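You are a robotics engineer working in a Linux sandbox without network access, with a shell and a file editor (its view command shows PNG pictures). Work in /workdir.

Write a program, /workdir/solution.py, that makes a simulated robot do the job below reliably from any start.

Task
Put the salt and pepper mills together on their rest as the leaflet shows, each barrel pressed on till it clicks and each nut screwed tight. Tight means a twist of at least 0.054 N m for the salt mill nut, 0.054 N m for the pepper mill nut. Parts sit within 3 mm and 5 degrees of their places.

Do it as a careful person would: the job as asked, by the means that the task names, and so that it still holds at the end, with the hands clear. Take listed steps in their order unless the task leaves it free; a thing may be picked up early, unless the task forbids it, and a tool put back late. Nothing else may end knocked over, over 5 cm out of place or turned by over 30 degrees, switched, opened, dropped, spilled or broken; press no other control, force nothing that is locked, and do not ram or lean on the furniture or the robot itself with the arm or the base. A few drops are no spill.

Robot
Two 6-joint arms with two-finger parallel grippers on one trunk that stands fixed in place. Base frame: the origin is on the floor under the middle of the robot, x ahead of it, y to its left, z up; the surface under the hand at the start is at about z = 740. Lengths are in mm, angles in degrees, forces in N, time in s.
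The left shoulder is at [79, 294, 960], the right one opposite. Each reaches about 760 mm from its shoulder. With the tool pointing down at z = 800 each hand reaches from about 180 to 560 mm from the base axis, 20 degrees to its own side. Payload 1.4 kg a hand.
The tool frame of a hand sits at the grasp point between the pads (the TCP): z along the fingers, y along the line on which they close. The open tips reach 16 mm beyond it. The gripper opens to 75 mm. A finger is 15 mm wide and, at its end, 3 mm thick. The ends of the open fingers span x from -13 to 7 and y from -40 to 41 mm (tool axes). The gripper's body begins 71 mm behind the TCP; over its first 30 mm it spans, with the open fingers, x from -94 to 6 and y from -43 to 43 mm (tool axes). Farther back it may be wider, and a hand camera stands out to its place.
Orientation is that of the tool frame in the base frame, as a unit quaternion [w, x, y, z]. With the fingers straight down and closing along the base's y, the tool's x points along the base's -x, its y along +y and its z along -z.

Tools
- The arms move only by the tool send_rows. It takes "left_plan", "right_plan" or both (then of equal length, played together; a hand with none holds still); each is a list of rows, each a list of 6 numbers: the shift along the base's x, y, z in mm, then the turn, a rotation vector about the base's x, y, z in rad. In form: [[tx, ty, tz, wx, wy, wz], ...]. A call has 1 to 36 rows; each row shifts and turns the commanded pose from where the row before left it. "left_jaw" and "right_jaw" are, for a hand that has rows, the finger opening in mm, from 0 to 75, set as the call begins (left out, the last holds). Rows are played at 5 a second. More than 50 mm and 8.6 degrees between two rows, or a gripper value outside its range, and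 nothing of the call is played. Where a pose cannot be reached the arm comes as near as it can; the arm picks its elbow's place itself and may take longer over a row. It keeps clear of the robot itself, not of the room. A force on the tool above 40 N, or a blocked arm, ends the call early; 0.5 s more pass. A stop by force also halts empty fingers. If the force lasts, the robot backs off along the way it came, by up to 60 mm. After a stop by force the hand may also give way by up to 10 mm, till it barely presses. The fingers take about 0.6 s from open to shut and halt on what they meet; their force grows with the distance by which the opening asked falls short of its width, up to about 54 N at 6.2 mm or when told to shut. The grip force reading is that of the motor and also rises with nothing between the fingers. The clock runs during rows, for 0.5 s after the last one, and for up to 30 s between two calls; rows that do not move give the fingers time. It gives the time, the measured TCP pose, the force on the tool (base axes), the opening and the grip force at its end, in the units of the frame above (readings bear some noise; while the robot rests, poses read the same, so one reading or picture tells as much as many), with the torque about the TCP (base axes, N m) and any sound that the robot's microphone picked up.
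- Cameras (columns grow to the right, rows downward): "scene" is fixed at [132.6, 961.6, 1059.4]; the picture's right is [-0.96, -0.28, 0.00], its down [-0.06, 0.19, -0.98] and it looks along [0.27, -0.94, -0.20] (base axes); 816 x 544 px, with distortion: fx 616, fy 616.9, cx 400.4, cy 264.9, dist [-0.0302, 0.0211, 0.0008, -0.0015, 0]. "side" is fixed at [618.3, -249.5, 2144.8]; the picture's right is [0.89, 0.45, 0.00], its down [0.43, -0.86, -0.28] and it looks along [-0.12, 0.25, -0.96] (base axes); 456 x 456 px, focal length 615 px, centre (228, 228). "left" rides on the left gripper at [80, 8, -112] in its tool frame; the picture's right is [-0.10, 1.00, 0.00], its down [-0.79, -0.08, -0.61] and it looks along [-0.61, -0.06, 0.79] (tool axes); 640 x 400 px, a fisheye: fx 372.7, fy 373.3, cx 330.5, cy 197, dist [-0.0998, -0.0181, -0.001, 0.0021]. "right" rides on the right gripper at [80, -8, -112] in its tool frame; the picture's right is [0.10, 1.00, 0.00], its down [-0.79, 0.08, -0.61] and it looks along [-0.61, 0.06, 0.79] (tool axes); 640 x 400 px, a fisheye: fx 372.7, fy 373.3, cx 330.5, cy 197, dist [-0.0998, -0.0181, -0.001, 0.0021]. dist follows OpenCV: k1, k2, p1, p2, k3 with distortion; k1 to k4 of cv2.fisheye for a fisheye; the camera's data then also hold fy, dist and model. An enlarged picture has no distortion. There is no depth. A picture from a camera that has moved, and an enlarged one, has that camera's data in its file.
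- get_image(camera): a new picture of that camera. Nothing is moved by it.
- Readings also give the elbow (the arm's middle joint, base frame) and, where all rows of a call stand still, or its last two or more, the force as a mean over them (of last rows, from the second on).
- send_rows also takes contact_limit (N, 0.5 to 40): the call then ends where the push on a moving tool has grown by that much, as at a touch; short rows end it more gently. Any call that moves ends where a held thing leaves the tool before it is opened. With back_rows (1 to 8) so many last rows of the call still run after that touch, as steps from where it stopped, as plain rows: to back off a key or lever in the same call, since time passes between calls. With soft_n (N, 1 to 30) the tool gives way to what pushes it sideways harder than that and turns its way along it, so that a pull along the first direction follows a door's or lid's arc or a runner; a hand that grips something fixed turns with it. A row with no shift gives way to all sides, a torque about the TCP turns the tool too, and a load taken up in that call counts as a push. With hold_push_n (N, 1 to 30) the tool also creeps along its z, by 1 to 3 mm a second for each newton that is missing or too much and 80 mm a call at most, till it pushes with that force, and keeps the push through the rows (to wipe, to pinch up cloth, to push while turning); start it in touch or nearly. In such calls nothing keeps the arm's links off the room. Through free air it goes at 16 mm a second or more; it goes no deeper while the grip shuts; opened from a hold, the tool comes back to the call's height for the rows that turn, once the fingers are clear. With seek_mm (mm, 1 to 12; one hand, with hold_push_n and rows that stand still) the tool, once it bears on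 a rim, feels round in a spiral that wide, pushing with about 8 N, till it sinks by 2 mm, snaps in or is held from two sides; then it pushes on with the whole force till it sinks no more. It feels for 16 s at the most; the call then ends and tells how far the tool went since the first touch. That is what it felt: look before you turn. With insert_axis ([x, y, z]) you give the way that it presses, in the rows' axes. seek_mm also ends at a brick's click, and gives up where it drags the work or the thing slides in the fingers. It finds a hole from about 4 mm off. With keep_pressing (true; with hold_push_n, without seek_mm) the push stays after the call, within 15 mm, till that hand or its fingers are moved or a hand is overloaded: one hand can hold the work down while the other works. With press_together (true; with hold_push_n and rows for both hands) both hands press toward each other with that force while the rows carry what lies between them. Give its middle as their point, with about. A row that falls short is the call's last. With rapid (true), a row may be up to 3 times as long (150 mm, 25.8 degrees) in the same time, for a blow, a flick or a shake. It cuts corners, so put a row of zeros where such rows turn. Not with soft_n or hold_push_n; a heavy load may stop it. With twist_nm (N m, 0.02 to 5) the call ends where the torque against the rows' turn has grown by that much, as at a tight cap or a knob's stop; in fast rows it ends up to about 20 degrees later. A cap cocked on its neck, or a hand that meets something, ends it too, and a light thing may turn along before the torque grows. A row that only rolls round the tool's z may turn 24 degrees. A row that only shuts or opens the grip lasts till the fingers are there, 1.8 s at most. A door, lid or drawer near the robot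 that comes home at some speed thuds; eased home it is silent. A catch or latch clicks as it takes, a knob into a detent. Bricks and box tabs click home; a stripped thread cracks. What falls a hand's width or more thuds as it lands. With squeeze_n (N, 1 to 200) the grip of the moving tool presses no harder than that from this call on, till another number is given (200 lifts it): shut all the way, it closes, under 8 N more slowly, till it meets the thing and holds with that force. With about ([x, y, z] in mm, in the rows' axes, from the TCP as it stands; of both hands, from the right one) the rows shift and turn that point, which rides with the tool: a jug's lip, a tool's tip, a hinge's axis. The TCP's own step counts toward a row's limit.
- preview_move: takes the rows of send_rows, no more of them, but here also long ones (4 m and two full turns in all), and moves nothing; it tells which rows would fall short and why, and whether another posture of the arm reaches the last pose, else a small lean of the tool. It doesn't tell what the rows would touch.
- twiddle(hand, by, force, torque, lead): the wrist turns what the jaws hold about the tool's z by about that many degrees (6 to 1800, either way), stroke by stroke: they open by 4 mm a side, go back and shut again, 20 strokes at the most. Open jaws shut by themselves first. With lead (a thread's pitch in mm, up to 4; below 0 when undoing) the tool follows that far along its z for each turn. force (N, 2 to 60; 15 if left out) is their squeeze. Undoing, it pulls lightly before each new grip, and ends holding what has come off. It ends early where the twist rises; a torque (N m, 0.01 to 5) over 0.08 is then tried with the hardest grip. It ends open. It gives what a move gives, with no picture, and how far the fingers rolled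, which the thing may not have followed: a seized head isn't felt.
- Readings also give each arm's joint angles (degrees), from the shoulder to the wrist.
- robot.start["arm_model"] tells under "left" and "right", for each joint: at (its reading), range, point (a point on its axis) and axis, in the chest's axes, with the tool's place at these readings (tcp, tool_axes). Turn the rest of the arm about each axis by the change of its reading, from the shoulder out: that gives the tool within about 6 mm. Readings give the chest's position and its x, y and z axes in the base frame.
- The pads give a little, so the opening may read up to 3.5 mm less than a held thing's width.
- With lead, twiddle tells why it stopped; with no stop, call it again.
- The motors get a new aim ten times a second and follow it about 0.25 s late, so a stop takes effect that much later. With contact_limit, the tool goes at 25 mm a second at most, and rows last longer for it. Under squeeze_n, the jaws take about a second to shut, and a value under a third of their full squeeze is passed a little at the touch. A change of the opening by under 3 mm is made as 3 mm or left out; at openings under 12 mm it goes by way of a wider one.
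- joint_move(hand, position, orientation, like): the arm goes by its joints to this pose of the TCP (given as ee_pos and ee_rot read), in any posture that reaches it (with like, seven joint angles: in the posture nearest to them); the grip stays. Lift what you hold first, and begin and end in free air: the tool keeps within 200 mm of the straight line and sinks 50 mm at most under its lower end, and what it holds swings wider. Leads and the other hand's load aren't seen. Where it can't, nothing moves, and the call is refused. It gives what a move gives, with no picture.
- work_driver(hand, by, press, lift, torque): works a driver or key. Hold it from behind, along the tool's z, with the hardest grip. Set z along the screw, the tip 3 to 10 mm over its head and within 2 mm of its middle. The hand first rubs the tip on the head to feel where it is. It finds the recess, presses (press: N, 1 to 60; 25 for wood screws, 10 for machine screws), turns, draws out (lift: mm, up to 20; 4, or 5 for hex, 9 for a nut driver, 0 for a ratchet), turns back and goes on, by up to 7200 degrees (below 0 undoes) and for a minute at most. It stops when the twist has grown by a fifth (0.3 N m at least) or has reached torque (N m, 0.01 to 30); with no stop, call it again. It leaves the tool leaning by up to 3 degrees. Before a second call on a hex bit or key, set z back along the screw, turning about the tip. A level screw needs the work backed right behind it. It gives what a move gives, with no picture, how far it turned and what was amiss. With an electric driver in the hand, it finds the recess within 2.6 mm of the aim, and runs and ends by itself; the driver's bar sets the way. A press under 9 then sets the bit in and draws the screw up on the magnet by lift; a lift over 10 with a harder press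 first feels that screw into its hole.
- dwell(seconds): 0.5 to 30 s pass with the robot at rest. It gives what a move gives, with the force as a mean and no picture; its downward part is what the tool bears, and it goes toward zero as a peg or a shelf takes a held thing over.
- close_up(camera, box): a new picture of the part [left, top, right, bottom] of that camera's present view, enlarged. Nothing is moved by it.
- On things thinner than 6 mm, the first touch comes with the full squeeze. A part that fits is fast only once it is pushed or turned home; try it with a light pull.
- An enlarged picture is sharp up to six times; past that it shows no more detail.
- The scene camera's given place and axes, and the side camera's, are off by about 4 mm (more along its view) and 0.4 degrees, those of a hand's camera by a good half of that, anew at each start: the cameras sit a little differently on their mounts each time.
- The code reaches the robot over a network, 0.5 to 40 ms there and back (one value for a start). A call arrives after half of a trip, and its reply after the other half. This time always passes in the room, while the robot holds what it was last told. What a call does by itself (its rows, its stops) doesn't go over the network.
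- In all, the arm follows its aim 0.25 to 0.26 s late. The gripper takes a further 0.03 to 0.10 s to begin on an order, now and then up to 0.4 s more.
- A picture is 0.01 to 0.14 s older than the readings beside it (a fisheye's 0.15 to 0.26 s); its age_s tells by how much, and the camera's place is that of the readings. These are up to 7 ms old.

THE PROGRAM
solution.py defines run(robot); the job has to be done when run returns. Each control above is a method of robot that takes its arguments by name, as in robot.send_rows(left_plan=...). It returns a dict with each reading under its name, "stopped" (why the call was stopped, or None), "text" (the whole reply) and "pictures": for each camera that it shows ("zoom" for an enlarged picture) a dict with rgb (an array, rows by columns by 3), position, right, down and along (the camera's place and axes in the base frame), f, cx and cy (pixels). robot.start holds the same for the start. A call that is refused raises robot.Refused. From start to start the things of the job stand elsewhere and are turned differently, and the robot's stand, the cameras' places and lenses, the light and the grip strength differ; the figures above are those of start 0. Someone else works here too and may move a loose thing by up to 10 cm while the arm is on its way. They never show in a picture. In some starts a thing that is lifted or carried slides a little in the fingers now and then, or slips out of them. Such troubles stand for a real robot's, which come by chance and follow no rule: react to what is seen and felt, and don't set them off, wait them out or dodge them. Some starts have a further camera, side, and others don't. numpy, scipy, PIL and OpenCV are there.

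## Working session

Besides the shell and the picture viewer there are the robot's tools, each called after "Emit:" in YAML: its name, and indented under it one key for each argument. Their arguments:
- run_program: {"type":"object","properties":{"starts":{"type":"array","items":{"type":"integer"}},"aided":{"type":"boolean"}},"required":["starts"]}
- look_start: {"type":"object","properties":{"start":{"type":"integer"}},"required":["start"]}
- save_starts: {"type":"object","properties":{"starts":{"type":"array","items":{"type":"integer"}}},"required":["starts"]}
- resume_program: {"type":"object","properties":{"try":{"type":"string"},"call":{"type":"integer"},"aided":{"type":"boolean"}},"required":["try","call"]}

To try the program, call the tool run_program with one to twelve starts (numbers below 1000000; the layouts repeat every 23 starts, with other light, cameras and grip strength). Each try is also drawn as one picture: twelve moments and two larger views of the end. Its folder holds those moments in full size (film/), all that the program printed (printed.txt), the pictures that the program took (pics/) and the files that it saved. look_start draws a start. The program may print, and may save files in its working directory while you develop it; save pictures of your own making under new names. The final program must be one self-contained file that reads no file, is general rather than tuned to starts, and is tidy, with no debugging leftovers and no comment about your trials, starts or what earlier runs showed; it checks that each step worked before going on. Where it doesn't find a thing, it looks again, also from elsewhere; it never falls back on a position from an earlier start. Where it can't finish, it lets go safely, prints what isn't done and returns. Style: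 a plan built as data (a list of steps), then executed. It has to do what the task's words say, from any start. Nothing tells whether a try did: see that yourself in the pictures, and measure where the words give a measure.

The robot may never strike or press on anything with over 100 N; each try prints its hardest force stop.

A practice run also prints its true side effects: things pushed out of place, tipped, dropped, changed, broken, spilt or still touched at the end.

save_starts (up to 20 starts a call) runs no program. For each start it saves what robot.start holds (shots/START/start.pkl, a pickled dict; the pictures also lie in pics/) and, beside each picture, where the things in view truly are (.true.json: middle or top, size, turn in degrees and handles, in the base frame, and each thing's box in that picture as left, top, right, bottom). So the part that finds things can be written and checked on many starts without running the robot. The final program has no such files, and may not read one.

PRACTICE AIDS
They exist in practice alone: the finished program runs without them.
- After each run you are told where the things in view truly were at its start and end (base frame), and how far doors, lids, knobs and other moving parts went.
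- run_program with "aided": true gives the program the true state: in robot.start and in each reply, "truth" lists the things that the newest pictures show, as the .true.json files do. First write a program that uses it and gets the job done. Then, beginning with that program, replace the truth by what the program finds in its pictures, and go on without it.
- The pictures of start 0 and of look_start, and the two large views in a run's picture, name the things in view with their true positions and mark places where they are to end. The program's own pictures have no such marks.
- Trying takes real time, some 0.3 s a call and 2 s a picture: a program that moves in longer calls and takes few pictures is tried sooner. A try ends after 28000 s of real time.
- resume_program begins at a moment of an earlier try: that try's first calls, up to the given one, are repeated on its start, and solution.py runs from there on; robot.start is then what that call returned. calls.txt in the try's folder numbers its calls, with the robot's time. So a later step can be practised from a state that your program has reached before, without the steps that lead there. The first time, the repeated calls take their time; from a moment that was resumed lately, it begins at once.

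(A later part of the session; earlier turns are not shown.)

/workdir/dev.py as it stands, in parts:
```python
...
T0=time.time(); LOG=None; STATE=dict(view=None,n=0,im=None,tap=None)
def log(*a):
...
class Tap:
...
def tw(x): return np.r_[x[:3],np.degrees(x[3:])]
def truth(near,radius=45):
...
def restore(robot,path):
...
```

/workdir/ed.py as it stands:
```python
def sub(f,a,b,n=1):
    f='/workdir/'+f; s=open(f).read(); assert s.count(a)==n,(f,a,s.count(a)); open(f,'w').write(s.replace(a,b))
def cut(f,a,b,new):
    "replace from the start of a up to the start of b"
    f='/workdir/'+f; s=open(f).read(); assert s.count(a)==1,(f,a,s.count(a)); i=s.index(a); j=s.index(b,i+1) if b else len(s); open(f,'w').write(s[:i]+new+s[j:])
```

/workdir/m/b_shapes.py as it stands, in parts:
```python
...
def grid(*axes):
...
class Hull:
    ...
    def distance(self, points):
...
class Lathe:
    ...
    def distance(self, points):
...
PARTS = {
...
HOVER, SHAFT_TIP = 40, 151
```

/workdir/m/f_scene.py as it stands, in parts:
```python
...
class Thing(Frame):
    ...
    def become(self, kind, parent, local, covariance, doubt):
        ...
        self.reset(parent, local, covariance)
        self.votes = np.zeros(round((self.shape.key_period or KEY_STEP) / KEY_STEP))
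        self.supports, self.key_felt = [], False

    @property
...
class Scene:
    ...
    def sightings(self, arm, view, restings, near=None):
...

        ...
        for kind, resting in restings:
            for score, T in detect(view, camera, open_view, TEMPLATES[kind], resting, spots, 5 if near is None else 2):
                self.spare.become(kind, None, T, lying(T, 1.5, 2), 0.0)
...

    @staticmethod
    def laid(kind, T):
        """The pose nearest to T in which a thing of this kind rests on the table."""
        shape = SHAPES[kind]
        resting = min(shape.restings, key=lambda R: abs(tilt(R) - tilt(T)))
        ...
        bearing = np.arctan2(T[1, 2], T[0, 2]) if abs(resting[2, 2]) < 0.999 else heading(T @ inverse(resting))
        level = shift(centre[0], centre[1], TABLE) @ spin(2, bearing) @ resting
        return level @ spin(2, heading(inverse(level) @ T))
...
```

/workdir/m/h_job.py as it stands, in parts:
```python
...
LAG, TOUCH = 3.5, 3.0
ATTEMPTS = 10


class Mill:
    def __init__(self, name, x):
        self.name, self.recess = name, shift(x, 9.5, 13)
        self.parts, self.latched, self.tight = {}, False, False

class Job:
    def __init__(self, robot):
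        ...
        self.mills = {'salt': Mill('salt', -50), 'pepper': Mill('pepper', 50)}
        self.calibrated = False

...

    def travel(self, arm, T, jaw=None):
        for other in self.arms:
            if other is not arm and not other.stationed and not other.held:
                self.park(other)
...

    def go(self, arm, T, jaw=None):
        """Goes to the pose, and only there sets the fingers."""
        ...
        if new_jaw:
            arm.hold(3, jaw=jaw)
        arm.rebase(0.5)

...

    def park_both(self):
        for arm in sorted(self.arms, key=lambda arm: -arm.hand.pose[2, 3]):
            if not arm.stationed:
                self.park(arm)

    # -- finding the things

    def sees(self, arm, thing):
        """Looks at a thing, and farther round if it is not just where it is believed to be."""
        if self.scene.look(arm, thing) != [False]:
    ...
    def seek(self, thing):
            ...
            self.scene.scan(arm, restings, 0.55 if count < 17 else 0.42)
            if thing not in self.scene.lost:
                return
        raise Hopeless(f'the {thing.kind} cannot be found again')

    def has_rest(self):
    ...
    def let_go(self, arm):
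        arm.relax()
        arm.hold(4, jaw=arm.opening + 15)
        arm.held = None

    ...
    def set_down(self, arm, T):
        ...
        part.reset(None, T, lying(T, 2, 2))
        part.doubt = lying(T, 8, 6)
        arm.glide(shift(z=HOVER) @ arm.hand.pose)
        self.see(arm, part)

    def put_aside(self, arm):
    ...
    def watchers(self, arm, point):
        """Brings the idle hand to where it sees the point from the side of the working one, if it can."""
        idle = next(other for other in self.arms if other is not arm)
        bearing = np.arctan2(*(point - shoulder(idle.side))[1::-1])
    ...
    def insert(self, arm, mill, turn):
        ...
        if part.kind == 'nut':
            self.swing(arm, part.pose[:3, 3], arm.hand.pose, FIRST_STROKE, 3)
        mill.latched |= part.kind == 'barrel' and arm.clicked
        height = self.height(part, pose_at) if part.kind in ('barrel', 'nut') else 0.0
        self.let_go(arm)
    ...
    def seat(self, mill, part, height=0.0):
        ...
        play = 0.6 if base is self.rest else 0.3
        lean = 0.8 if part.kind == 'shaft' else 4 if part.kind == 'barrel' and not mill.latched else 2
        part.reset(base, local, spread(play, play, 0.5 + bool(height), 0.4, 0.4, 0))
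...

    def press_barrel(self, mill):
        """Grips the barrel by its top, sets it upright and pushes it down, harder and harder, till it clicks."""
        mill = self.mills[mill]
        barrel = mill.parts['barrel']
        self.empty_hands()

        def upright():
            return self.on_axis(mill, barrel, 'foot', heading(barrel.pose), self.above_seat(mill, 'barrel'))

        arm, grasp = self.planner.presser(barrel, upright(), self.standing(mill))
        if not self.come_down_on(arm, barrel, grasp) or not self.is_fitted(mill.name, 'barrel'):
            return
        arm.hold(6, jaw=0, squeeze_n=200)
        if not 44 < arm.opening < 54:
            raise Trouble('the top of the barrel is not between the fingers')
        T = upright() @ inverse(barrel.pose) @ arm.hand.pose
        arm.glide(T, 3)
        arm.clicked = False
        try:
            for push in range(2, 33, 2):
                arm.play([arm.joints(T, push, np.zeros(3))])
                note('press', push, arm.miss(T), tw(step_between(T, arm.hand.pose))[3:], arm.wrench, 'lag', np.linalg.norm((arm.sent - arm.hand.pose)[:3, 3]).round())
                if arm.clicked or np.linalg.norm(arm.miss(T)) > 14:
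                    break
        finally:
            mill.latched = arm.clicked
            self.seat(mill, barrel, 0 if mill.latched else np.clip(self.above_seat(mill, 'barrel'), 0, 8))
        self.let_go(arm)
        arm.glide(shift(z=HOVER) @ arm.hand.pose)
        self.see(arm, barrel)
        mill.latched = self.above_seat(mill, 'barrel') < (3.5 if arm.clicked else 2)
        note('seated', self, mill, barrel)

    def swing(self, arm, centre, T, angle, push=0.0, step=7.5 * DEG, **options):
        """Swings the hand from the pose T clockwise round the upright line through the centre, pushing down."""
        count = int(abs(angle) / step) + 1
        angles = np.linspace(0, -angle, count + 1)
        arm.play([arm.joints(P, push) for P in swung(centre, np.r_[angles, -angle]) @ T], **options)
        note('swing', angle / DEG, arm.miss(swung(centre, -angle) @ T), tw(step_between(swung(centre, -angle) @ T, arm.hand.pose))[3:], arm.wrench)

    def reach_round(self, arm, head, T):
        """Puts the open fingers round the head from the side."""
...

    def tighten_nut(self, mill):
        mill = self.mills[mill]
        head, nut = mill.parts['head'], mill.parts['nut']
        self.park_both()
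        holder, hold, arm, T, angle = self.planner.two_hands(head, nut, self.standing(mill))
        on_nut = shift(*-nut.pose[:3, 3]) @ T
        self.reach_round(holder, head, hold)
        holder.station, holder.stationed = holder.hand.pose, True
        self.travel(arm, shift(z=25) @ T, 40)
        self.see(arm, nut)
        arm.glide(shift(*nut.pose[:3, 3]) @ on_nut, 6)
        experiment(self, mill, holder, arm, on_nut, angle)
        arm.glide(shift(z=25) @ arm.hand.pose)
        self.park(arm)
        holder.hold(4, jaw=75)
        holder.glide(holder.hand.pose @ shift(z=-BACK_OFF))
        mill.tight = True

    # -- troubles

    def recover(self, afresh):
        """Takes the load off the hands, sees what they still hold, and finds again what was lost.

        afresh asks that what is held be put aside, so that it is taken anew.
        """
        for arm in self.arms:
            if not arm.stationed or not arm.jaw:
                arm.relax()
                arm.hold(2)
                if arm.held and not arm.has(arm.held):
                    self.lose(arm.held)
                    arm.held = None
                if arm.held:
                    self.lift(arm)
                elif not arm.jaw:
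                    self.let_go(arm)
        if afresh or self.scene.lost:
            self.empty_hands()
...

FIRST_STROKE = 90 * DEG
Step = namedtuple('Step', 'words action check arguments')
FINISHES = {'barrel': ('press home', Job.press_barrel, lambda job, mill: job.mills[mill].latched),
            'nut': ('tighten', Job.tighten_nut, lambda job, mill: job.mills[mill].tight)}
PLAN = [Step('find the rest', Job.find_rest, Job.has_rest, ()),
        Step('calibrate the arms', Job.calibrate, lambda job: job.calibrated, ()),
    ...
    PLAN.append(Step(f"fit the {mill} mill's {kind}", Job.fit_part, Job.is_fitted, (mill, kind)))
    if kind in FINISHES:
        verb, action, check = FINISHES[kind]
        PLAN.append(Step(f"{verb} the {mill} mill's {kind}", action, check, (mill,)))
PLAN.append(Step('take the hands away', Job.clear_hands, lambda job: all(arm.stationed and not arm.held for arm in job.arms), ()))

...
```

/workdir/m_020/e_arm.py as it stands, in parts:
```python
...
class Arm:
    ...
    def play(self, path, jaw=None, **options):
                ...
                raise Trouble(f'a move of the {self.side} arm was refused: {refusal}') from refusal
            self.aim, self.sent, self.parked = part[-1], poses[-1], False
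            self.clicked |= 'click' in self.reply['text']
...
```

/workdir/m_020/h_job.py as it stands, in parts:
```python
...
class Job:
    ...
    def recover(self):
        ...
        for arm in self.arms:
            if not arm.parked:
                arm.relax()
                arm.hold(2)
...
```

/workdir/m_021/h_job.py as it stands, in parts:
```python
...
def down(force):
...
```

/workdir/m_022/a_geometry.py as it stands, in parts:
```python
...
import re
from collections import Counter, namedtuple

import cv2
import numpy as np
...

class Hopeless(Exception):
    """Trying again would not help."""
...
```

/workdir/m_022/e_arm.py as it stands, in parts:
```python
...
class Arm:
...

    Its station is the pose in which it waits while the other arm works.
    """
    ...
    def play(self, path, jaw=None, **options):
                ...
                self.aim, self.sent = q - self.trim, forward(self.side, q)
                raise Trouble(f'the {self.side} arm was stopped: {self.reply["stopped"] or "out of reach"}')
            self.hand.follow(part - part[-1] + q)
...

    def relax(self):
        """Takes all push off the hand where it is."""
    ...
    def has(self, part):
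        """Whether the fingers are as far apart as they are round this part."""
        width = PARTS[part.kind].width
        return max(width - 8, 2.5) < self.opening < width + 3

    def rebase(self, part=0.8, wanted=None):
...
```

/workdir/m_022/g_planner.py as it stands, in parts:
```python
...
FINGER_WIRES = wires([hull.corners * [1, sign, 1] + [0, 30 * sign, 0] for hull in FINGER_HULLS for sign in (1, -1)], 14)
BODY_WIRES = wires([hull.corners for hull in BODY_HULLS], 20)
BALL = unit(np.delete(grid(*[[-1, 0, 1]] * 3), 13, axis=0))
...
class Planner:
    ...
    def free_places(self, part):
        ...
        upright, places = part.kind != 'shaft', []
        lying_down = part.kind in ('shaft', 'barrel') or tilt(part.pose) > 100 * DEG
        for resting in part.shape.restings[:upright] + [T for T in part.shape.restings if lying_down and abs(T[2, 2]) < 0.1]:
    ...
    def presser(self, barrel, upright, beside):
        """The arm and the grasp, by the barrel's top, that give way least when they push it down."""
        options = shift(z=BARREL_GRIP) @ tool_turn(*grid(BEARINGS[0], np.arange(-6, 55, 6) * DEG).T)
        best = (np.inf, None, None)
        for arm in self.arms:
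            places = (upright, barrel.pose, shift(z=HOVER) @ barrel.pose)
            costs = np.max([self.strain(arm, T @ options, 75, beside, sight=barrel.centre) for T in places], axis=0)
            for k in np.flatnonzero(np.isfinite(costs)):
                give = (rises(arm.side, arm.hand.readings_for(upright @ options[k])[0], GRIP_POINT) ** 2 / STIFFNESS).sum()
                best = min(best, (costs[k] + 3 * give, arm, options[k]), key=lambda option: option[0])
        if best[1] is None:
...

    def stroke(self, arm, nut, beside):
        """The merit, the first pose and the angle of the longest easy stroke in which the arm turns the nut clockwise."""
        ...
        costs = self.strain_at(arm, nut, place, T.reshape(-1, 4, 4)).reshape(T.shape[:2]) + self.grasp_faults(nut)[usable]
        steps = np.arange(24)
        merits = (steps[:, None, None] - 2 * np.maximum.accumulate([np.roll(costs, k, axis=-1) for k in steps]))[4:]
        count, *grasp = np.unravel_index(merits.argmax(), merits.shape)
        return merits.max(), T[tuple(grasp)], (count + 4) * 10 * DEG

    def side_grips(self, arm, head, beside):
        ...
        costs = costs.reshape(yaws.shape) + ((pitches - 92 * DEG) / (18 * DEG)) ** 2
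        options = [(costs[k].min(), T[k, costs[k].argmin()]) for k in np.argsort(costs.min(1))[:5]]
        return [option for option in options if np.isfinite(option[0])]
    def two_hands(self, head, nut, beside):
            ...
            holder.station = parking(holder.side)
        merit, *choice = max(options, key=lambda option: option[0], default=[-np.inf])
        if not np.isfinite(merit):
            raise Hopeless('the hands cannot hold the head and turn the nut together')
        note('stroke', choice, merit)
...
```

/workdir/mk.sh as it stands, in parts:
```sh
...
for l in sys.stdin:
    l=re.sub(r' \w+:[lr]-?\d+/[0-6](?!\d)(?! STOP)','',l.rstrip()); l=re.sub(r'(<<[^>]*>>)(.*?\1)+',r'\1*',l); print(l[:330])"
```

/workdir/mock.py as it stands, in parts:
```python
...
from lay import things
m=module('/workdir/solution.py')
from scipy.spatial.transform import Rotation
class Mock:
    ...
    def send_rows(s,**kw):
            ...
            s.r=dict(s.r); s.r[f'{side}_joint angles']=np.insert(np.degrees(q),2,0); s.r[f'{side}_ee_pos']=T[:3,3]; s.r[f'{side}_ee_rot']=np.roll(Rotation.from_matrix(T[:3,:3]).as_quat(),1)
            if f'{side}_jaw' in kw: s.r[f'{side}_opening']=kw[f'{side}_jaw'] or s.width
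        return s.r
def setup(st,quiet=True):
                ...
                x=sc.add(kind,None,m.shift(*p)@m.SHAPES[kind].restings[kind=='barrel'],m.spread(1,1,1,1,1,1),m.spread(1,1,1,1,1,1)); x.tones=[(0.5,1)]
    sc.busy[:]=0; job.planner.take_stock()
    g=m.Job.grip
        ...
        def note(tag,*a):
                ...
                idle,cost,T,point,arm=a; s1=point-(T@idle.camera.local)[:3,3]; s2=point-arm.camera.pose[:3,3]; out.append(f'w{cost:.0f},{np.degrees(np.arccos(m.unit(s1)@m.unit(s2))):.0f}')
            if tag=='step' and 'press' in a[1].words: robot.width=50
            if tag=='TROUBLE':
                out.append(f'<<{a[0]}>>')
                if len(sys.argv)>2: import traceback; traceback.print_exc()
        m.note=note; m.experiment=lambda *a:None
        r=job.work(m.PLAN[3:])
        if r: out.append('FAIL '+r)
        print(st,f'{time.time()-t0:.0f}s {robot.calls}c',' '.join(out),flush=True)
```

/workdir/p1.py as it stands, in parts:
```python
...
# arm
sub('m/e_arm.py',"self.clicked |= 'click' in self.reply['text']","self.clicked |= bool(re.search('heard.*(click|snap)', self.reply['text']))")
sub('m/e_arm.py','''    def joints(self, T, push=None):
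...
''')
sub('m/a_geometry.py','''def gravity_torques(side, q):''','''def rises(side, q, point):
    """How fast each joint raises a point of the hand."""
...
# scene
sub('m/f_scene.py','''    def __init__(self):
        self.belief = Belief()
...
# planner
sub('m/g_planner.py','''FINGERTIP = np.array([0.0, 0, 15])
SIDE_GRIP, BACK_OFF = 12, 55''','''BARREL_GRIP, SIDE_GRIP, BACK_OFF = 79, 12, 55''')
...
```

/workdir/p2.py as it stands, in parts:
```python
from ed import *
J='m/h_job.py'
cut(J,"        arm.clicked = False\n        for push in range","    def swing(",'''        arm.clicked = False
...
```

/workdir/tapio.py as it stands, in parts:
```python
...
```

View /workdir/pics/m.png

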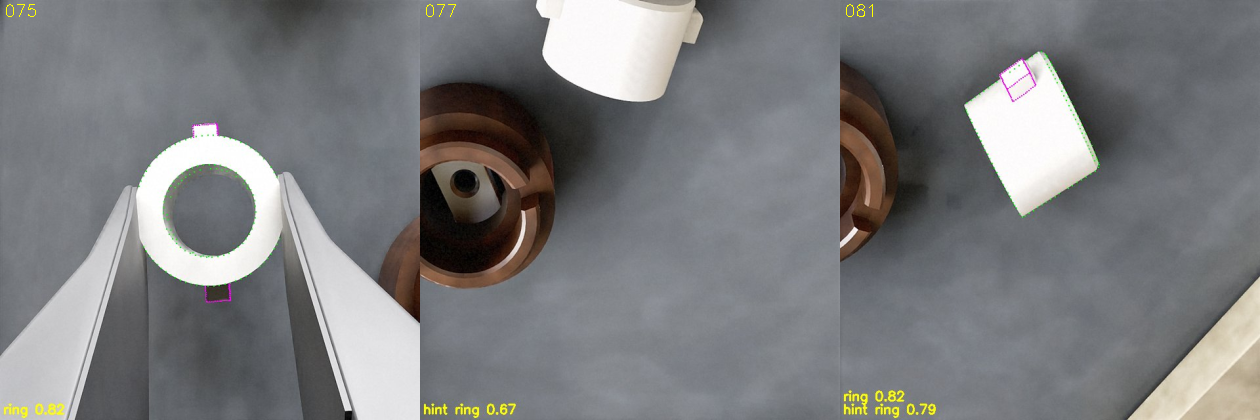

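```bash
cd /workdir; cat > /tmp/d.py <<'E'
import sys,glob,os,numpy as np
sys.path.insert(0,'/workdir')
from tapio import load
for d in sorted(glob.glob('/workdir/runs/02[012]_start*')):
    run=os.path.basename(d)
    try: C=load(run,False)
    except Exception as e: continue
    last={}; ng=0
    for k,(n,kw,r) in enumerate(C):
        for s in ('left','right'):
            if kw.get(f'{s}_jaw')==0 and kw.get('squeeze_n')==32: last[s]=(k,r['clock'],np.array(r[f'{s}_ee_pos']),r[f'{s}_opening']); ng+=1
        if r.get('stopped') and 'left the tool' in r['stopped']:
            s='left' if '(left' in r['stopped'] else 'right'
            if s in last and r['clock']-last[s][1]<80: print(run,k,'grip no',ng,'width',last[s][3],f"after {r['clock']-last[s][1]:.1f}s",'moved',(np.array(r[f'{s}_ee_pos'])-last[s][2]).round(),r['stopped'][:20],'rows',len(kw.get(f'{s}_plan',[])),'jaw',kw.get(f'{s}_jaw'),'open',r[f'{s}_opening'])
E
python3 /tmp/d.py; grep -n "def detect" -A48 m/c_vision.py
```

```text
021_start19 556 grip no 5 width 32.7 after 5.3s moved [-10.  23. 136.] stopped in row 7 (le rows 26 jaw None open 0.0
022_start2 393 grip no 8 width 46.8 after 3.9s moved [ 13. -16. 120.] stopped in row 5 (ri rows 32 jaw None open 26.0
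022_start2 412 grip no 9 width 46.2 after 4.9s moved [ 11.  -9. 110.] stopped in row 5 (ri rows 35 jaw None open 0.0
022_start2 431 grip no 10 width 45.6 after 4.8s moved [  1.   1. 108.] stopped in row 5 (ri rows 35 jaw None open 0.0
022_start4 189 grip no 3 width 32.6 after 5.4s moved [-12.  18. 134.] stopped in row 6 (le rows 30 jaw None open 0.0
022_start5 98 grip no 1 width 53.1 after 3.6s moved [-2.  3. 22.] stopped in row 7 (le rows 7 jaw None open 2.7
022_start8 418 grip no 8 width 50.4 after 4.9s moved [ -4.  -1. 108.] stopped in row 5 (le rows 19 jaw None open 0.8
198:def detect(view, camera, open_view, template, resting, spots, count):
199-    """The best (score, pose) for a shape that lies on the table as resting says.
200-
201-    spots(step) gives the places on the table to try; open_view marks the 8 px cells that show the table.
202-    """
203-    shape, from_base = template.shape, inverse(camera)
204-    size = np.ptp(shape.corners, axis=0)
205-    period = shape.period if not shape.round else 2 * np.pi * (abs(resting[2, 2]) < 0.5)
206-    anywhere = spots(20)
207-    if not len(anywhere):
208-        return []
209-    pixels_a_mm = view.f / np.percentile(carry(from_base, np.c_[anywhere, np.full(len(anywhere), TABLE)])[:, 2], 30)
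210-    level = int(np.clip(np.log2(pixels_a_mm * np.sort(size)[1] / 6), 1, 4))
211-    step = 1.2 * 2 ** level / pixels_a_mm
212-    turns = max(1, round(period * size.max() / 2.5 / step))
213-    turn_step = period / turns
214-    places = spots(step)
215-    places = np.c_[np.repeat(places, turns, 0), np.tile(np.arange(turns) * turn_step, len(places))]
216-
217-    def poses(at):
218-        return shift(at[:, 0], at[:, 1], TABLE) @ spin(2, at[:, 2]) @ resting
219-
220-    def rate(at, level, every):
221-        return np.concatenate([template.scores(view, open_view, from_base @ poses(part), level, every)
222-                               for part in np.array_split(at, len(at) // 8000 + 1)])
223-
224-    if not len(places):
225-        return []
226-    places = places[np.argsort(-rate(places, level, 6))[:1500]]
227-    places = places[best_apart(places / [step, step, turn_step + 1e-9], rate(places, level, 2), 1.5, 6 * count)]
228-    around = grid([-1, 0, 1], [-1, 0, 1], [-1, 0, 1] if period else [0])
229-    for _ in range(level + 1):
230-        step, turn_step, level = step / 2, turn_step / 2, max(level - 1, 1)
231-        trials = places[:, None] + around * [step, step, turn_step]
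232-        scores = rate(trials.reshape(-1, 3), level, 1).reshape(len(places), -1)
233-        places, scores = trials[np.arange(len(places)), scores.argmax(1)], scores.max(1)
234-    return [(scores[i], poses(places)[i]) for i in best_apart(places[:, :2], scores, size.min() / 2, count)]
```

```bash
cd /workdir; python3 - <<'E'
from ed import *
import re
for f in ('m/e_arm.py','m/h_job.py'):
    s=open(f).read().replace('stationed','parked'); open(f,'w').write(s)
sub('m/a_geometry.py','from collections import Counter, namedtuple\n','from collections import Counter, namedtuple\nfrom contextlib import suppress\n')
sub('m/a_geometry.py','class Hopeless(','''class Slip(Trouble):
    """A move was ended because the fingers lost their hold."""


class Hopeless(''')
sub('m/e_arm.py','''                raise Trouble(f'the {self.side} arm was stopped: {self.reply["stopped"] or "out of reach"}')''',
'''                why = self.reply['stopped'] or 'out of reach'
                raise (Slip if 'left the tool' in why else Trouble)(f'the {self.side} arm was stopped: {why}')''')
sub('m/e_arm.py','''    def relax(self):''','''    def open(self, jaw):
        for _ in range(3):
            with suppress(Slip):
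                self.hold(3, jaw=jaw)
            if self.opening > self.jaw - 5:
                return
        raise Trouble(f'the fingers of the {self.side} hand do not open')

    def relax(self):''')
sub('m/e_arm.py','''        width = PARTS[part.kind].width
        return max(width - 8, 2.5) < self.opening < width + 3
''','''        return max(PARTS[part.kind].width - 8, 2.5) < self.opening < 2 * max(part.shape.bands)[0] + 2
''')
sub('m/e_arm.py','''    Its station is the pose in which it waits while the other arm works.''','''    Its station is the pose in which it will wait while the other arm works.''')
sub('m/e_arm.py',"self.aim, self.sent, self.station, self.parked = part[-1], poses[-1], parking(self.side), False","self.aim, self.sent, self.parked = part[-1], poses[-1], False")
# planner
sub('m/g_planner.py',"BODY_WIRES = wires([hull.corners for hull in BODY_HULLS], 20)","BODY_WIRES = wires([hull.corners + 10 * np.sign(hull.corners - hull.corners.mean(0)) for hull in BODY_HULLS], 20)")
sub('m/g_planner.py',"tilt(part.pose) > 100 * DEG","tilt(part.pose) > 25 * DEG")
sub('m/g_planner.py','''        """The arm and the grasp, by the barrel's top, that give way least when they push it down."""
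        options = shift(z=BARREL_GRIP) @ tool_turn(*grid(BEARINGS[0], np.arange(-6, 55, 6) * DEG).T)
''','''        """The arm and the grasp, by the barrel's top, that give way least when they push it down.

        The pads hold it upright only along the line on which they close, so that should be the way it leans.
        """
        options = shift(z=BARREL_GRIP) @ tool_turn(*grid(BEARINGS[0], np.arange(-6, 55, 6) * DEG).T)
        unheld = np.cross((upright @ options)[:, :3, 1], barrel.pose[:3, 2])[:, 2]
''')
sub('m/g_planner.py',"(costs[k] + 3 * give, arm, options[k])","(costs[k] + 3 * give + (unheld[k] / (2 * DEG)) ** 2, arm, options[k])")
sub('m/g_planner.py','''    def stroke(self, arm, nut, beside):''','''    def stroke(self, arm, nut, beside, longest):''')
sub('m/g_planner.py',"steps = np.arange(24)","steps = np.arange(round(longest / (10 * DEG)) + 1)")
sub('m/g_planner.py',"np.maximum.accumulate([np.roll(costs, k, axis=-1) for k in steps]))[4:]","np.maximum.accumulate([np.roll(costs, k, axis=-1) for k in steps]))[3:]")
sub('m/g_planner.py',"(count + 4) * 10 * DEG","(count + 3) * 10 * DEG")
cut('m/g_planner.py','''        options = [(costs[k].min(), T[k, costs[k].argmin()])''','''        merit, *choice = max(''','''        return [(costs[k].min(), T[k, costs[k].argmin()]) for k in np.argsort(costs.min(1))[:6]]

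    def side_views(self, arm, nut, _):
        """Poses, with their costs, from which the arm sees the nut from the side."""
        bearing = np.arctan2(*(nut.centre - shoulder(arm.side))[1::-1])
        return [self.vantage(arm, nut.pose[:3, 3], 310, bearing + aside * DEG, 50 * DEG) for aside in (-35, 0, 35)]

    def two_hands(self, stations, part, nut, beside, longest):
        """The arm that helps, with its pose, and the arm that turns the nut, with its first pose and its stroke.

        stations gives the poses in which an arm can help at the part.
        """
        options = []
        for helper, turner in (self.arms, self.arms[::-1]):
            for cost, helper.station in stations(helper, part, beside):
                if np.isfinite(cost):
                    merit, T, angle = self.stroke(turner, nut, beside, longest)
                    options.append((merit - 2 * cost, helper, helper.station, turner, T, angle))
            helper.station = parking(helper.side)
''')
sub('m/g_planner.py',"raise Hopeless('the hands cannot hold the head and turn the nut together')","raise Hopeless('the hands cannot work at the nut together')")
# job
sub('m/h_job.py',"self.parts, self.latched, self.tight = {}, False, False","self.parts, self.presses = {}, 0\n        self.clicked = self.latched = self.snug = self.tight = False")
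sub('m/h_job.py',"        arm.hold(4, jaw=arm.opening + 15)\n","        arm.open(arm.opening + 15)\n")
sub('m/h_job.py',"            arm.hold(3, jaw=jaw)\n","            arm.hold(3, jaw=jaw)\n")
sub('m/h_job.py',"        mill.latched |= part.kind == 'barrel' and arm.clicked\n","        mill.clicked |= part.kind == 'barrel' and arm.clicked\n")
sub('m/h_job.py',"4 if part.kind == 'barrel' and not mill.latched else 2","4 if part.kind == 'barrel' and not mill.clicked else 2")
sub('m/h_job.py',"            self.swing(arm, part.pose[:3, 3], arm.hand.pose, FIRST_STROKE, 3)\n","            self.swing(arm, part.pose[:3, 3], arm.hand.pose, FIRST_STROKE, 3)\n")
cut('m/h_job.py','    def press_barrel(','    def reach_round(','''    def press_barrel(self, mill):
        """Grips the barrel by its top, sets it upright and pushes it down till it clicks.

        One that clicks in askew is pressed once more; one that will not click is set onto its catches anew.
        """
        mill = self.mills[mill]
        barrel, had_clicked = mill.parts['barrel'], mill.clicked
        self.empty_hands()

        def upright():
            height = 9 if mill.presses % 3 == 2 and not had_clicked else self.above_seat(mill, 'barrel')
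            return self.on_axis(mill, barrel, 'foot', heading(barrel.pose), height)

        arm, grasp = self.planner.presser(barrel, upright(), self.standing(mill))
        if not self.come_down_on(arm, barrel, grasp) or not self.is_fitted(mill.name, 'barrel'):
            return
        arm.hold(6, jaw=0, squeeze_n=200)
        if not arm.has(barrel):
            raise Trouble('the top of the barrel is not between the fingers')
        arm.clicked = False
        try:
            self.press(arm, upright() @ inverse(barrel.pose) @ arm.hand.pose)
        finally:
            mill.presses, mill.clicked, mill.latched = mill.presses + 1, had_clicked or arm.clicked, had_clicked
            self.seat(mill, barrel, 0 if mill.clicked else np.clip(self.above_seat(mill, 'barrel'), 0, 8))
        self.let_go(arm)
        arm.glide(shift(z=HOVER) @ arm.hand.pose)
        self.see(arm, barrel)
        mill.clicked = self.above_seat(mill, 'barrel') < (3.5 if mill.clicked else 1.5)
        mill.latched = mill.clicked and (had_clicked or tilt(barrel.pose) < 1.1 * DEG)
        note('seated', self, mill, barrel)

    @staticmethod
    def press(arm, T):
        """Pushes down from the pose, harder and harder till just after a click, and steers against straying sideways."""
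        arm.glide(T, 3)
        steer = np.zeros(3)
        for push in range(2, 31, 2):
            clicked = arm.clicked
            arm.play([arm.joints(shift(*steer) @ T, push, np.zeros(3))])
            miss, lag = arm.miss(T), np.linalg.norm((arm.sent - arm.hand.pose)[:3, 3])
            note('press', push, miss, tw(step_between(T, arm.hand.pose))[3:], arm.wrench, 'lag', lag.round(), steer[:2])
            astray = np.hypot(*miss[:2])
            if clicked or astray > 7.5 or miss[2] < -16 or lag > 112:
                return
            steer[:2] -= unit(miss[:2]) * max(astray - 1.5, 0)

    @staticmethod
    def swing(arm, centre, T, angle, push):
        """Swings the hand from the pose T clockwise round the upright line through the centre, pushing down."""
        with suppress(Slip):
            arm.move([arm.joints(P, push) for P in swung(centre, np.linspace(0, -angle, 16)) @ T], 44, 1)

    def stroke(self, arm, nut, on_nut, angle, squeeze):
        """Comes down on the nut, turns it and goes back to over it; gives the twist at the end of the turn in N mm."""
        centre = nut.pose[:3, 3]
        T = shift(*centre) @ on_nut
        arm.glide(T, 8)
        arm.settle(T)
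        arm.hold(6, jaw=0, squeeze_n=squeeze)
        if not arm.has(nut):
            raise Trouble('the nut is not between the fingers')
        self.swing(arm, centre, T, angle, 1.5)
        loaded, done = arm.wrench[5], heading(arm.hand.pose @ inverse(T))
        arm.open(NUT_JAW)
        twist = loaded - max(arm.wrench[5], 0)
        note('turned', f'sq {squeeze} by {-done / DEG:.0f} Mz {loaded:.0f} {arm.wrench[5]:.0f}', arm.miss(swung(centre, done) @ T), truth(centre, 4)[-260:] if STATE.get('truth') else '')
        arm.move([arm.joints(P) for P in shift(z=OVER_NUT) @ swung(centre, np.linspace(done, 0, 8)) @ T], 44)
        arm.rebase(0.5)
        return twist

    def run_down_nut(self, mill):
        """Screws the nut down onto the head while the other hand watches the gap close."""
        mill = self.mills[mill]
        head, nut = mill.parts['head'], mill.parts['nut']
        self.clear_hands()
        watcher, view, arm, T, angle = self.planner.two_hands(self.planner.side_views, nut, nut, self.standing(mill), 150 * DEG)
        on_nut = shift(*-nut.pose[:3, 3]) @ T
        self.go(watcher, view, 75)
        self.see(watcher, head)
        self.go(arm, shift(z=OVER_NUT) @ T, NUT_JAW)
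        self.see(arm, nut)
        least, in_vain = np.inf, 0.0
        while True:
            nut.loosen(spread(0.1, 0.1, 0.7, 0.1, 0.1, 0))
            for eye in (watcher, arm):
                seen = self.scene.look(eye, head, nut, doubt=0)
            if seen[1] is False:
                self.see(arm, nut)
            gap = (inverse(head.pose) @ nut.pose)[2, 3] - head.shape.height
            note('gap', round(gap, 2))
            if gap < least - 0.3:
                least, in_vain = gap, 0.0
            if gap < 0.3 or in_vain > 400 * DEG:
                break
            self.stroke(arm, nut, on_nut, angle, 10)
            in_vain += angle
        if gap > 1.5:
            raise Trouble('the nut does not go down')
        mill.snug = True

''')
cut('m/h_job.py','    def tighten_nut(','    # -- troubles','''    def tighten_nut(self, mill):
        """One hand holds the head. The other turns the nut till it slips in the fingers, twice, at well over the twist asked for."""
        mill = self.mills[mill]
        head, nut = mill.parts['head'], mill.parts['nut']
        self.clear_hands()
        holder, hold, arm, T, angle = self.planner.two_hands(self.planner.side_grips, head, nut, self.standing(mill), 60 * DEG)
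        on_nut = shift(*-nut.pose[:3, 3]) @ T
        self.reach_round(holder, head, hold)
        holder.hold(6, jaw=0, squeeze_n=32)
        if not holder.has(head):
            raise Trouble('the head is not between the fingers')
        mill.parts['foot'].loosen(spread(0.4, 0.4, 0.1, 0.5, 0.5, 0))
        self.go(arm, shift(z=OVER_NUT) @ shift(*nut.pose[:3, 3]) @ on_nut, NUT_JAW)
        self.see(arm, nut)
        squeeze, twists = 24, []
        while not mill.tight and len(twists) < 20:
            twists.append(self.stroke(arm, nut, on_nut, angle, squeeze))
            mill.tight = len(twists) > 1 and min(twists[-2:]) > SURE_TWIST
            if twists[-1] <= SURE_TWIST:
                squeeze = min(squeeze + (9 if twists[-1] > TIGHT else 2), 54)
            self.scene.look(arm, nut, doubt=0)
        holder.open(75)
        holder.glide(holder.hand.pose @ shift(z=-BACK_OFF))
        mill.parts['foot'].loosen(spread(0.4, 0.4, 0.1, 0.5, 0.5, 0))
        self.see(arm, nut)
        note('seated', self, mill, nut)

    def look_over(self):
        """A last look, which shows that both mills still stand as they were built."""
        for mill in self.mills.values():
            arm, T = self.view_of(mill.parts['head'].centre, 260)
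            self.travel(arm, T, 75)
            for kind in ('head', 'nut'):
                self.see(arm, mill.parts[kind])
        self.looked_over = True

''')
sub('m/h_job.py',"            if not arm.parked or not arm.jaw:\n","            if not arm.parked:\n")
sub('m/h_job.py',"self.calibrated = False","self.calibrated = self.looked_over = False")
sub('m/h_job.py',"FIRST_STROKE = 90 * DEG\n","")
sub('m/h_job.py',"ATTEMPTS = 10\n","FIRST_STROKE, NUT_JAW, OVER_NUT = 90 * DEG, 42, 22\nTIGHT, SURE_TWIST = 54, 130\nATTEMPTS = 10\n")
cut('m/h_job.py',"FINISHES = {","PLAN = [","""FINISHES = {'barrel': [('press home', Job.press_barrel, lambda job, mill: job.mills[mill].latched)],
            'nut': [('screw down', Job.run_down_nut, lambda job, mill: job.mills[mill].snug),
                    ('tighten', Job.tighten_nut, lambda job, mill: job.mills[mill].tight)]}
""")
sub('m/h_job.py',"""    if kind in FINISHES:
        verb, action, check = FINISHES[kind]
""","""    for verb, action, check in FINISHES.get(kind, []):
""")
sub('m/h_job.py',"PLAN.append(Step('take the hands away'","PLAN.append(Step('look the mills over', Job.look_over, lambda job: job.looked_over, ()))\nPLAN.append(Step('take the hands away'")
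sub('m/h_job.py',"""        part.doubt = lying(T, 8, 6)
        arm.glide(shift(z=HOVER)""","""        part.doubt = lying(T, 8, 6)
        if tilt(T) > 0.1:
            part.forget_key()
        arm.glide(shift(z=HOVER)""")
sub('m/f_scene.py',"""        self.votes = np.zeros(round((self.shape.key_period or KEY_STEP) / KEY_STEP))
        self.supports, self.key_felt = [], False
""","""        self.supports = []
        self.forget_key()

    def forget_key(self):
        self.votes, self.key_felt = np.zeros(round((self.shape.key_period or KEY_STEP) / KEY_STEP)), False
""")
# things that come to lie on the rest or the holder
sub('m/f_scene.py',"""    @staticmethod
    def laid(kind, T):
        \"\"\"The pose nearest to T in which a thing of this kind rests on the table.\"\"\"
""","""    def floor(self, places):
        \"\"\"The height of what a thing at each place would lie on: the table, the rest or the holder.\"\"\"
        heights = np.full(len(places), TABLE)
        for block in self.of_kind('rest') + self.of_kind('holder'):
            inside = block.shape.distance(carry(inverse(block.pose), np.c_[places[:, :2], heights * 0 + TABLE + 5])) < 0
            heights[inside] = TABLE + block.shape.corners[-1, 2]
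        return heights

    def laid(self, kind, T):
        \"\"\"The pose nearest to T in which a thing of this kind lies at rest.\"\"\"
""")
sub('m/f_scene.py',"level = shift(centre[0], centre[1], TABLE) @","level = shift(*centre[:2], self.floor(centre[None])[0]) @")
sub('m/f_scene.py',"TEMPLATES[kind], resting, spots, 5 if","TEMPLATES[kind], resting, spots, self.floor, 5 if")
sub('m/c_vision.py',"def detect(view, camera, open_view, template, resting, spots, count):","def detect(view, camera, open_view, template, resting, spots, floor, count):")
sub('m/c_vision.py',"shift(at[:, 0], at[:, 1], TABLE) @","shift(at[:, 0], at[:, 1], floor(at)) @")
sub('m/c_vision.py',"spots(step) gives the places on the table to try; open_view","spots(step) gives the places to try and floor(places) their heights; open_view")
sub('m/h_job.py',"""            if thing not in self.scene.lost:
                return
""","""            if thing not in self.scene.lost:
                thing.doubt = thing.doubt + thing.shape.round * spread(3, 3, 3, 4, 4, 0)
                return
""")
sub('mock.py',"if tag=='step' and 'press' in a[1].words: robot.width=50","if tag=='step' and 'press' in a[1].words: robot.width=50\n            if tag=='step' and ('screw' in a[1].words or 'tighten' in a[1].words): robot.width=19\n            if tag=='stroke' and a[0][4]<1.1 and not m.STATE.get('x'): robot.wide=a[0][0].side\n            if tag=='turned':\n                for mill in job.mills.values():\n                    if 'nut' in mill.parts and not mill.snug: mill.parts['nut'].local[2,3]-=1\n            if tag=='seated': robot.wide=None")
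sub('mock.py',"kw[f'{side}_jaw'] or s.width","kw[f'{side}_jaw'] or (51 if getattr(s,'wide',0)==side and kw['squeeze_n']==32 else s.width)\n            if f'{side}_jaw' in kw: s.r[f'{side}_moment']=[0,0,0.2*(kw[f'{side}_jaw']==0)]")
sub('mock.py',"job.planner.take_stock()","job.planner.take_stock(); sc.sorting=False")
E
grep -n "def explained" -B2 -A6 m/f_scene.py | head -20; cat > x5.py <<'E'
def run(robot):
    STATE['limit']=LAST
    if RESUME: job=restore(robot,f'/workdir/runs/{RESUME[0]}/ck_{RESUME[1]}.pkl')
    else: job=Job(Tap(robot))
    try:
        reason=job.work(PLAN)
        log('END',reason); print('FAIL' if reason else 'DONE',STATE['k'],reason)
        if reason: STATE['limit']=1e9; job.work(PLAN[-1:])
    except Exception as e:
        log(traceback.format_exc()[-1200:]); print('CRASH',STATE['k'],repr(e))
    print(f'real {time.time()-T0:.0f}',STATE['tap'].n,'calls; troubles',STATE.get('troubles',0))
E
python3 build.py x5.py 9000; OMP_NUM_THREADS=1 python3 mock.py 0 v
```

```text
223-        return sorted(found, key=lambda sighting: -sighting.evidence)
224-
225:    def explained(self, point, eye):
226-        """Whether a known thing is at the point or in front of it."""
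227-        ray = point + unit(eye - point) * np.arange(0, 200, 4.0)[:, None]
228-        return any(thing.shape.distance(carry(inverse(thing.pose), ray)).min() < 2 for thing in self.things + self.decoys)
229-
230-    def scan(self, arm, restings, least=0.0):
231-        """Looks from where the arm is for things that lie in one of these ways, and adds those that fit at least so well."""
2504 lines
0 33s 547c foo:r18/0 w1,97 foo:l18/0 w2,96 sha:r24/0 w1,83 sha:r30/0 w1,95 rin:l54/7 w1,81 rin:r50/17 w2,91 sle:l30/1 w0,85 sle:l36/1 w0,87 bar:l78/4 w1,98 bar:r51/2 w1,101 col:l30/0 w0,85 col:r54/3 w0,94 hea:l12/1 w0,82 hea:l6/1 w0,81 nut:l12/2 w2,75 [hold r46 turn 12 140 m12] [hold l84 turn 30 60 m0] nut:r6/2 w1,91 [hold r46 turn 12 150 m14] [hold l78 turn 36 60 m-0]
```

```bash
cd /workdir; python3 - <<'E'
from ed import *
sub('m/f_scene.py',"""the table, the rest or the holder.\"\"\"""","""the table or, if it has fallen there, the rest or the holder.\"\"\"""")
sub('m/f_scene.py',"for block in self.of_kind('rest') + self.of_kind('holder'):","for block in [] if self.sorting else self.of_kind('rest') + self.of_kind('holder'):")
sub('m/f_scene.py',"heights * 0 + TABLE + 5","np.full(len(places), TABLE + 5)")
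E
python3 build.py x5.py 9000; sed -i 's/print(l\[:330\])/l=re.sub(r" w\\d,\\d+","",l); print(l[:330])/' mk.sh; sed -i 's/re.sub(r" w\\d,\\d+","",l)/re.sub(r'"'"' w\\d,\\d+'"'"',str(),l)/' mk.sh; time ./mk.sh
```

```text
2504 lines
0 36s 547c rin:l54/7 rin:r50/17 [hold r46 turn 12 140 m12] [hold l84 turn 30 60 m0] [hold r46 turn 12 150 m14] [hold l78 turn 36 60 m-0]
1 33s 567c bar:l126/9 STOP nut:r54/10 [hold r46 turn 36 100 m7] [hold r90 turn 36 30 m0] [hold l46 turn 42 100 m7] [hold r90 turn 42 60 m0]
2 51s 561c bar:l108/9 STOP bar:r120/9 STOP nut:r51/7 [hold r46 turn 24 130 m11] [hold r90 turn 12 60 m-0] <<no free path is found for the right arm>>* FAIL no free path is found for the right arm
3 39s 558c rin:r54/9 bar:l114/9 STOP [hold l54 turn 12 150 m14] [hold l84 turn 30 60 m1] [hold l46 turn 24 130 m11] [hold l84 turn 30 60 m2]
4 27s 544c [hold l46 turn 30 120 m9] [hold l90 turn 24 60 m3] [hold l46 turn 24 140 m12] [hold l90 turn 18 60 m4]
5 37s 560c bar:r144/11 STOP [hold r46 turn 24 140 m12] [hold r90 turn 12 60 m5] [hold r46 turn 36 130 m10] [hold r90 turn 18 60 m3]
6 38s 568c bar:r120/9 STOP [hold r46 turn 30 140 m11] [hold r90 turn 12 60 m-0] [hold l46 turn 30 130 m10] [hold r84 turn 30 60 m1]
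7 34s 567c rin:l-30/12 STOP [hold r46 turn 36 130 m10] [hold l84 turn 36 60 m1] [hold l46 turn 30 130 m11] [hold r84 turn 42 60 m-0]
8 37s 566c bar:l120/8 STOP [hold r46 turn 30 140 m11] [hold r90 turn 12 60 m-0] [hold l46 turn 36 120 m9] [hold r84 turn 30 60 m2]
9 32s 554c rin:l51/9 bar:l108/9 STOP bar:l57/9 [hold r46 turn 24 130 m11] [hold r90 turn 18 60 m5] [hold r46 turn 42 90 m6] [hold r84 turn 42 50 m-1]
10 31s 545c rin:l51/8 [hold l46 turn 12 150 m14] [hold l84 turn 12 60 m4] [hold l46 turn 6 150 m14] [hold l84 turn 30 60 m3]
11 39s 555c bar:r-42/9 STOP [hold r46 turn 36 120 m9] [hold r90 turn 24 60 m3] [hold r46 turn 24 140 m11] [hold r90 turn 18 60 m2]
12 62s 624c rin:l18/9 STOP rin:r51/15 STOP bar:l114/9 STOP bar:r114/9 STOP [hold r46 turn 12 140 m13] [hold r84 turn 24 60 m1] [hold r46 turn 36 120 m9] [hold r90 turn 24 60 m3]
13 28s 546c rin:l-30/9 [hold l46 turn 30 120 m9] [hold l90 turn 24 60 m3] [hold l46 turn 24 140 m12] [hold l90 turn 18 60 m3]
14 31s 546c <<no free path is found for the left arm>> rin:l54/8 [hold r46 turn 6 150 m14] [hold r84 turn 24 60 m2] [hold r46 turn 36 130 m10] [hold r90 turn 18 60 m3]
15 28s 544c rin:l54/8 [hold r46 turn 18 140 m12] [hold r90 turn 12 60 m4] [hold r46 turn 30 130 m11] [hold r90 turn 18 60 m3]
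16 26s 566c [hold l46 turn 30 130 m11] [hold l90 turn 18 60 m5] [hold l46 turn 24 130 m11] [hold l90 turn 12 40 m-2] <<no free path is found for the left arm>>* FAIL no free path is found for the left arm
17 35s 565c rin:l54/7 bar:l108/9 STOP [hold r46 turn 24 120 m10] [hold l84 turn 42 60 m-0] [hold l46 turn 30 120 m10] [hold r90 turn 30 60 m2]
18 30s 542c rin:r51/8 [hold l46 turn 6 150 m14] [hold l78 turn 36 60 m-0] [hold l46 turn 24 140 m12] [hold l84 turn 30 60 m1]
19 34s 558c bar:r126/17 STOP [hold r46 turn 24 120 m10] [hold r90 turn 30 30 m1] [hold r46 turn 36 110 m8] [hold r90 turn 30 40 m3]
20 31s 547c rin:r54/11 bar:l78/9 [hold r46 turn 30 130 m11] [hold l84 turn 30 60 m2] [hold l46 turn 12 150 m14] [hold l84 turn 30 60 m1]
21 27s 546c [hold r46 turn 24 120 m10] [hold l84 turn 42 60 m-0] [hold l46 turn 30 120 m10] [hold r90 turn 30 60 m1]
22 29s 540c rin:l54/21 [hold r46 turn 30 120 m10] [hold r90 turn 18 60 m3] [hold r46 turn 6 150 m14] [hold r84 turn 24 60 m2]
real	7m15.581s
user	12m56.536s
sys	0m12.774s
```

```bash
cd /workdir; export OMP_NUM_THREADS=1; for s in 2 16; do python3 mock.py $s v > /tmp/o$s.txt 2>&1 & done; wait; for s in 2 16; do grep -m12 -A1 "File" /tmp/o$s.txt | grep -v "^--" | cut -c1-130 | head -10; done
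```

```text
  File "/workdir/solution.py", line 2366, in work
    step.action(self, *step.arguments)
  File "/workdir/solution.py", line 2160, in fit_part
    if not self.come_down_on(arm, part, grasp):
  File "/workdir/solution.py", line 1882, in come_down_on
    self.travel(arm, shift(z=HOVER) @ planned, PARTS[part.kind].width + (22 if part.kind == 'barrel' else 16))
  File "/workdir/solution.py", line 1732, in travel
    self.park(other)
  File "/workdir/solution.py", line 1744, in park
    self.go(arm, parking(arm.side))
  File "/workdir/solution.py", line 2366, in work
    step.action(self, *step.arguments)
  File "/workdir/solution.py", line 2315, in look_over
    self.travel(arm, T, 75)
  File "/workdir/solution.py", line 1732, in travel
    self.park(other)
  File "/workdir/solution.py", line 1744, in park
    self.go(arm, parking(arm.side))
  File "/workdir/solution.py", line 1738, in go
    arm.move(self.planner.route(arm, T, arm.opening), still=0 if new_jaw else 2)
```

```bash
cd /workdir; python3 - <<'E'
from ed import *
cut('m/h_job.py',"    def travel(self","    def go(self","""    def other(self, arm):
        return self.arms[arm is self.arms[0]]

    def travel(self, arm, T, jaw=None):
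        \"\"\"Goes to the pose once the other arm is out of the way.\"\"\"
        other = self.other(arm)
        if not other.parked and not other.held:
            try:
                self.park(other)
            except NoPath:
                self.park(arm)
                self.park(other)
        self.go(arm, T, jaw)

""")
cut('m/h_job.py',"    def park_both(self","    # -- finding the things","")
sub('m/h_job.py',"""        self.empty_hands()
        self.park_both()
""","""        self.empty_hands()
        lower = min(self.arms, key=lambda arm: arm.hand.pose[2, 3] + 1000 * arm.parked)
        if not lower.parked:
            self.travel(lower, parking(lower.side))
            lower.parked = True
""")
sub('m/h_job.py',"idle = next(other for other in self.arms if other is not arm)","idle = self.other(arm)")
sub('m/h_job.py',"""        holder.open(75)
        holder.glide(holder.hand.pose @ shift(z=-BACK_OFF))
        mill.parts['foot'].loosen(spread(0.4, 0.4, 0.1, 0.5, 0.5, 0))
        self.see(arm, nut)
""","""        self.park(arm)
        holder.open(75)
        holder.glide(holder.hand.pose @ shift(z=-BACK_OFF))
        mill.parts['foot'].loosen(spread(0.4, 0.4, 0.1, 0.5, 0.5, 0))
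        self.see(holder, head)
""")
E
python3 build.py x5.py 9000; export OMP_NUM_THREADS=1; for s in 2 16; do python3 mock.py $s v > /tmp/o$s.txt 2>&1 & done; wait; tail -qn1 /tmp/o2.txt /tmp/o16.txt | sed 's/.*nut:/nut:/'; python3 mock.py 14 v 2>&1 | grep -A1 File | grep -v "^--" | cut -c1-130 | head -12
```

```text
2511 lines
nut:l30/2 w2,72 [hold r46 turn 36 130 m10] [hold r90 turn 24 60 m3]
nut:r18/2 w0,91 [hold l46 turn 24 130 m11] [hold l90 turn 12 40 m-2]
  File "/workdir/solution.py", line 2373, in work
    step.action(self, *step.arguments)
  File "/workdir/solution.py", line 2163, in fit_part
    if not self.come_down_on(arm, part, grasp):
  File "/workdir/solution.py", line 1885, in come_down_on
    self.travel(arm, shift(z=HOVER) @ planned, PARTS[part.kind].width + (22 if part.kind == 'barrel' else 16))
  File "/workdir/solution.py", line 1741, in travel
    self.go(arm, T, jaw)
  File "/workdir/solution.py", line 1746, in go
    arm.move(self.planner.route(arm, T, arm.opening), still=0 if new_jaw else 2)
  File "/workdir/solution.py", line 1692, in route
    raise NoPath(f'no free path is found for the {arm.side} arm')
```

```bash
cd /workdir; cat > t_drop.py <<'E'
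# every kind in every resting pose at random places: can the planner bring it to the mill?
import sys,numpy as np,time
from mock import *
for st in map(int,sys.argv[1].split(',')):
    robot,job=setup(st); rng=np.random.default_rng(st+int(sys.argv[2])); out=[]; t0=time.time(); ev=[]
    def note(tag,*a):
        if tag=='place' and not a[1]: ev.append('S')
        if tag=='step' and 'press' in a[1].words: robot.width=50
        if tag=='TROUBLE': ev.append(f'<{str(a[0])[:14]}>')
    m.note=note
    for step in m.PLAN[3:]:
        if not step.arguments: break
        if len(step.arguments)<2:
            if 'press' in step.words: job.work([step])
            continue
        mill,kind=step.arguments; part=job.choose_part(job.mills[mill],kind); R=part.shape.restings
        R=[T for T in R if not(kind=='shaft' and abs(T[2,2])>.5)]
        others=m.skins(t for t in job.scene.things if t is not part); r=R[rng.integers(kind not in('shaft','barrel'),len(R))]
        while True:
            P=m.shift(*part.centre[:2]+rng.normal(0,45,2),740)@m.spin(2,rng.uniform(0,7))@r@m.spin(2,rng.uniform(0,7))
            if m.cdist(m.carry(P,part.shape.skin),others).min()>6 and 200<P[0,3]<720: break
        part.reset(None,P,m.lying(P,1,1)); ev.clear()
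        why=job.work([step]); e=''.join(ev)
        if why or '<' in e or e.count('S')>2: out.append(f"{kind}@{part.shape.restings and P[0,3]:.0f},{P[1,3]:.0f} t{np.degrees(m.tilt(P)):.0f} b{np.degrees(np.arctan2(P[1,2],P[0,2])):.0f} {e[:36]}"+(' FAIL' if why else '')+';')
        if why:
            for arm in job.arms: arm.held=None
            if part not in job.scene.things: job.scene.add(kind,None,P,m.lying(P,1,1),m.lying(P,1,1))
            job.seat(job.mills[mill],part)
    print(st,f'{time.time()-t0:.0f}s',' '.join(out),flush=True)
E
cp solution.py /tmp/sol_drop.py; sed -i "s#m=module('/workdir/solution.py')#m=module(os.environ.get('SOL','/workdir/solution.py'))#" mock.py
(SOL=/tmp/sol_drop.py OMP_NUM_THREADS=1 nice -n 19 python3 t_drop.py 0,1,2,3,4,5,6,7,8,9,10,11 0 > /tmp/drop.txt 2>&1 &) ; echo started
```

```text
started
```

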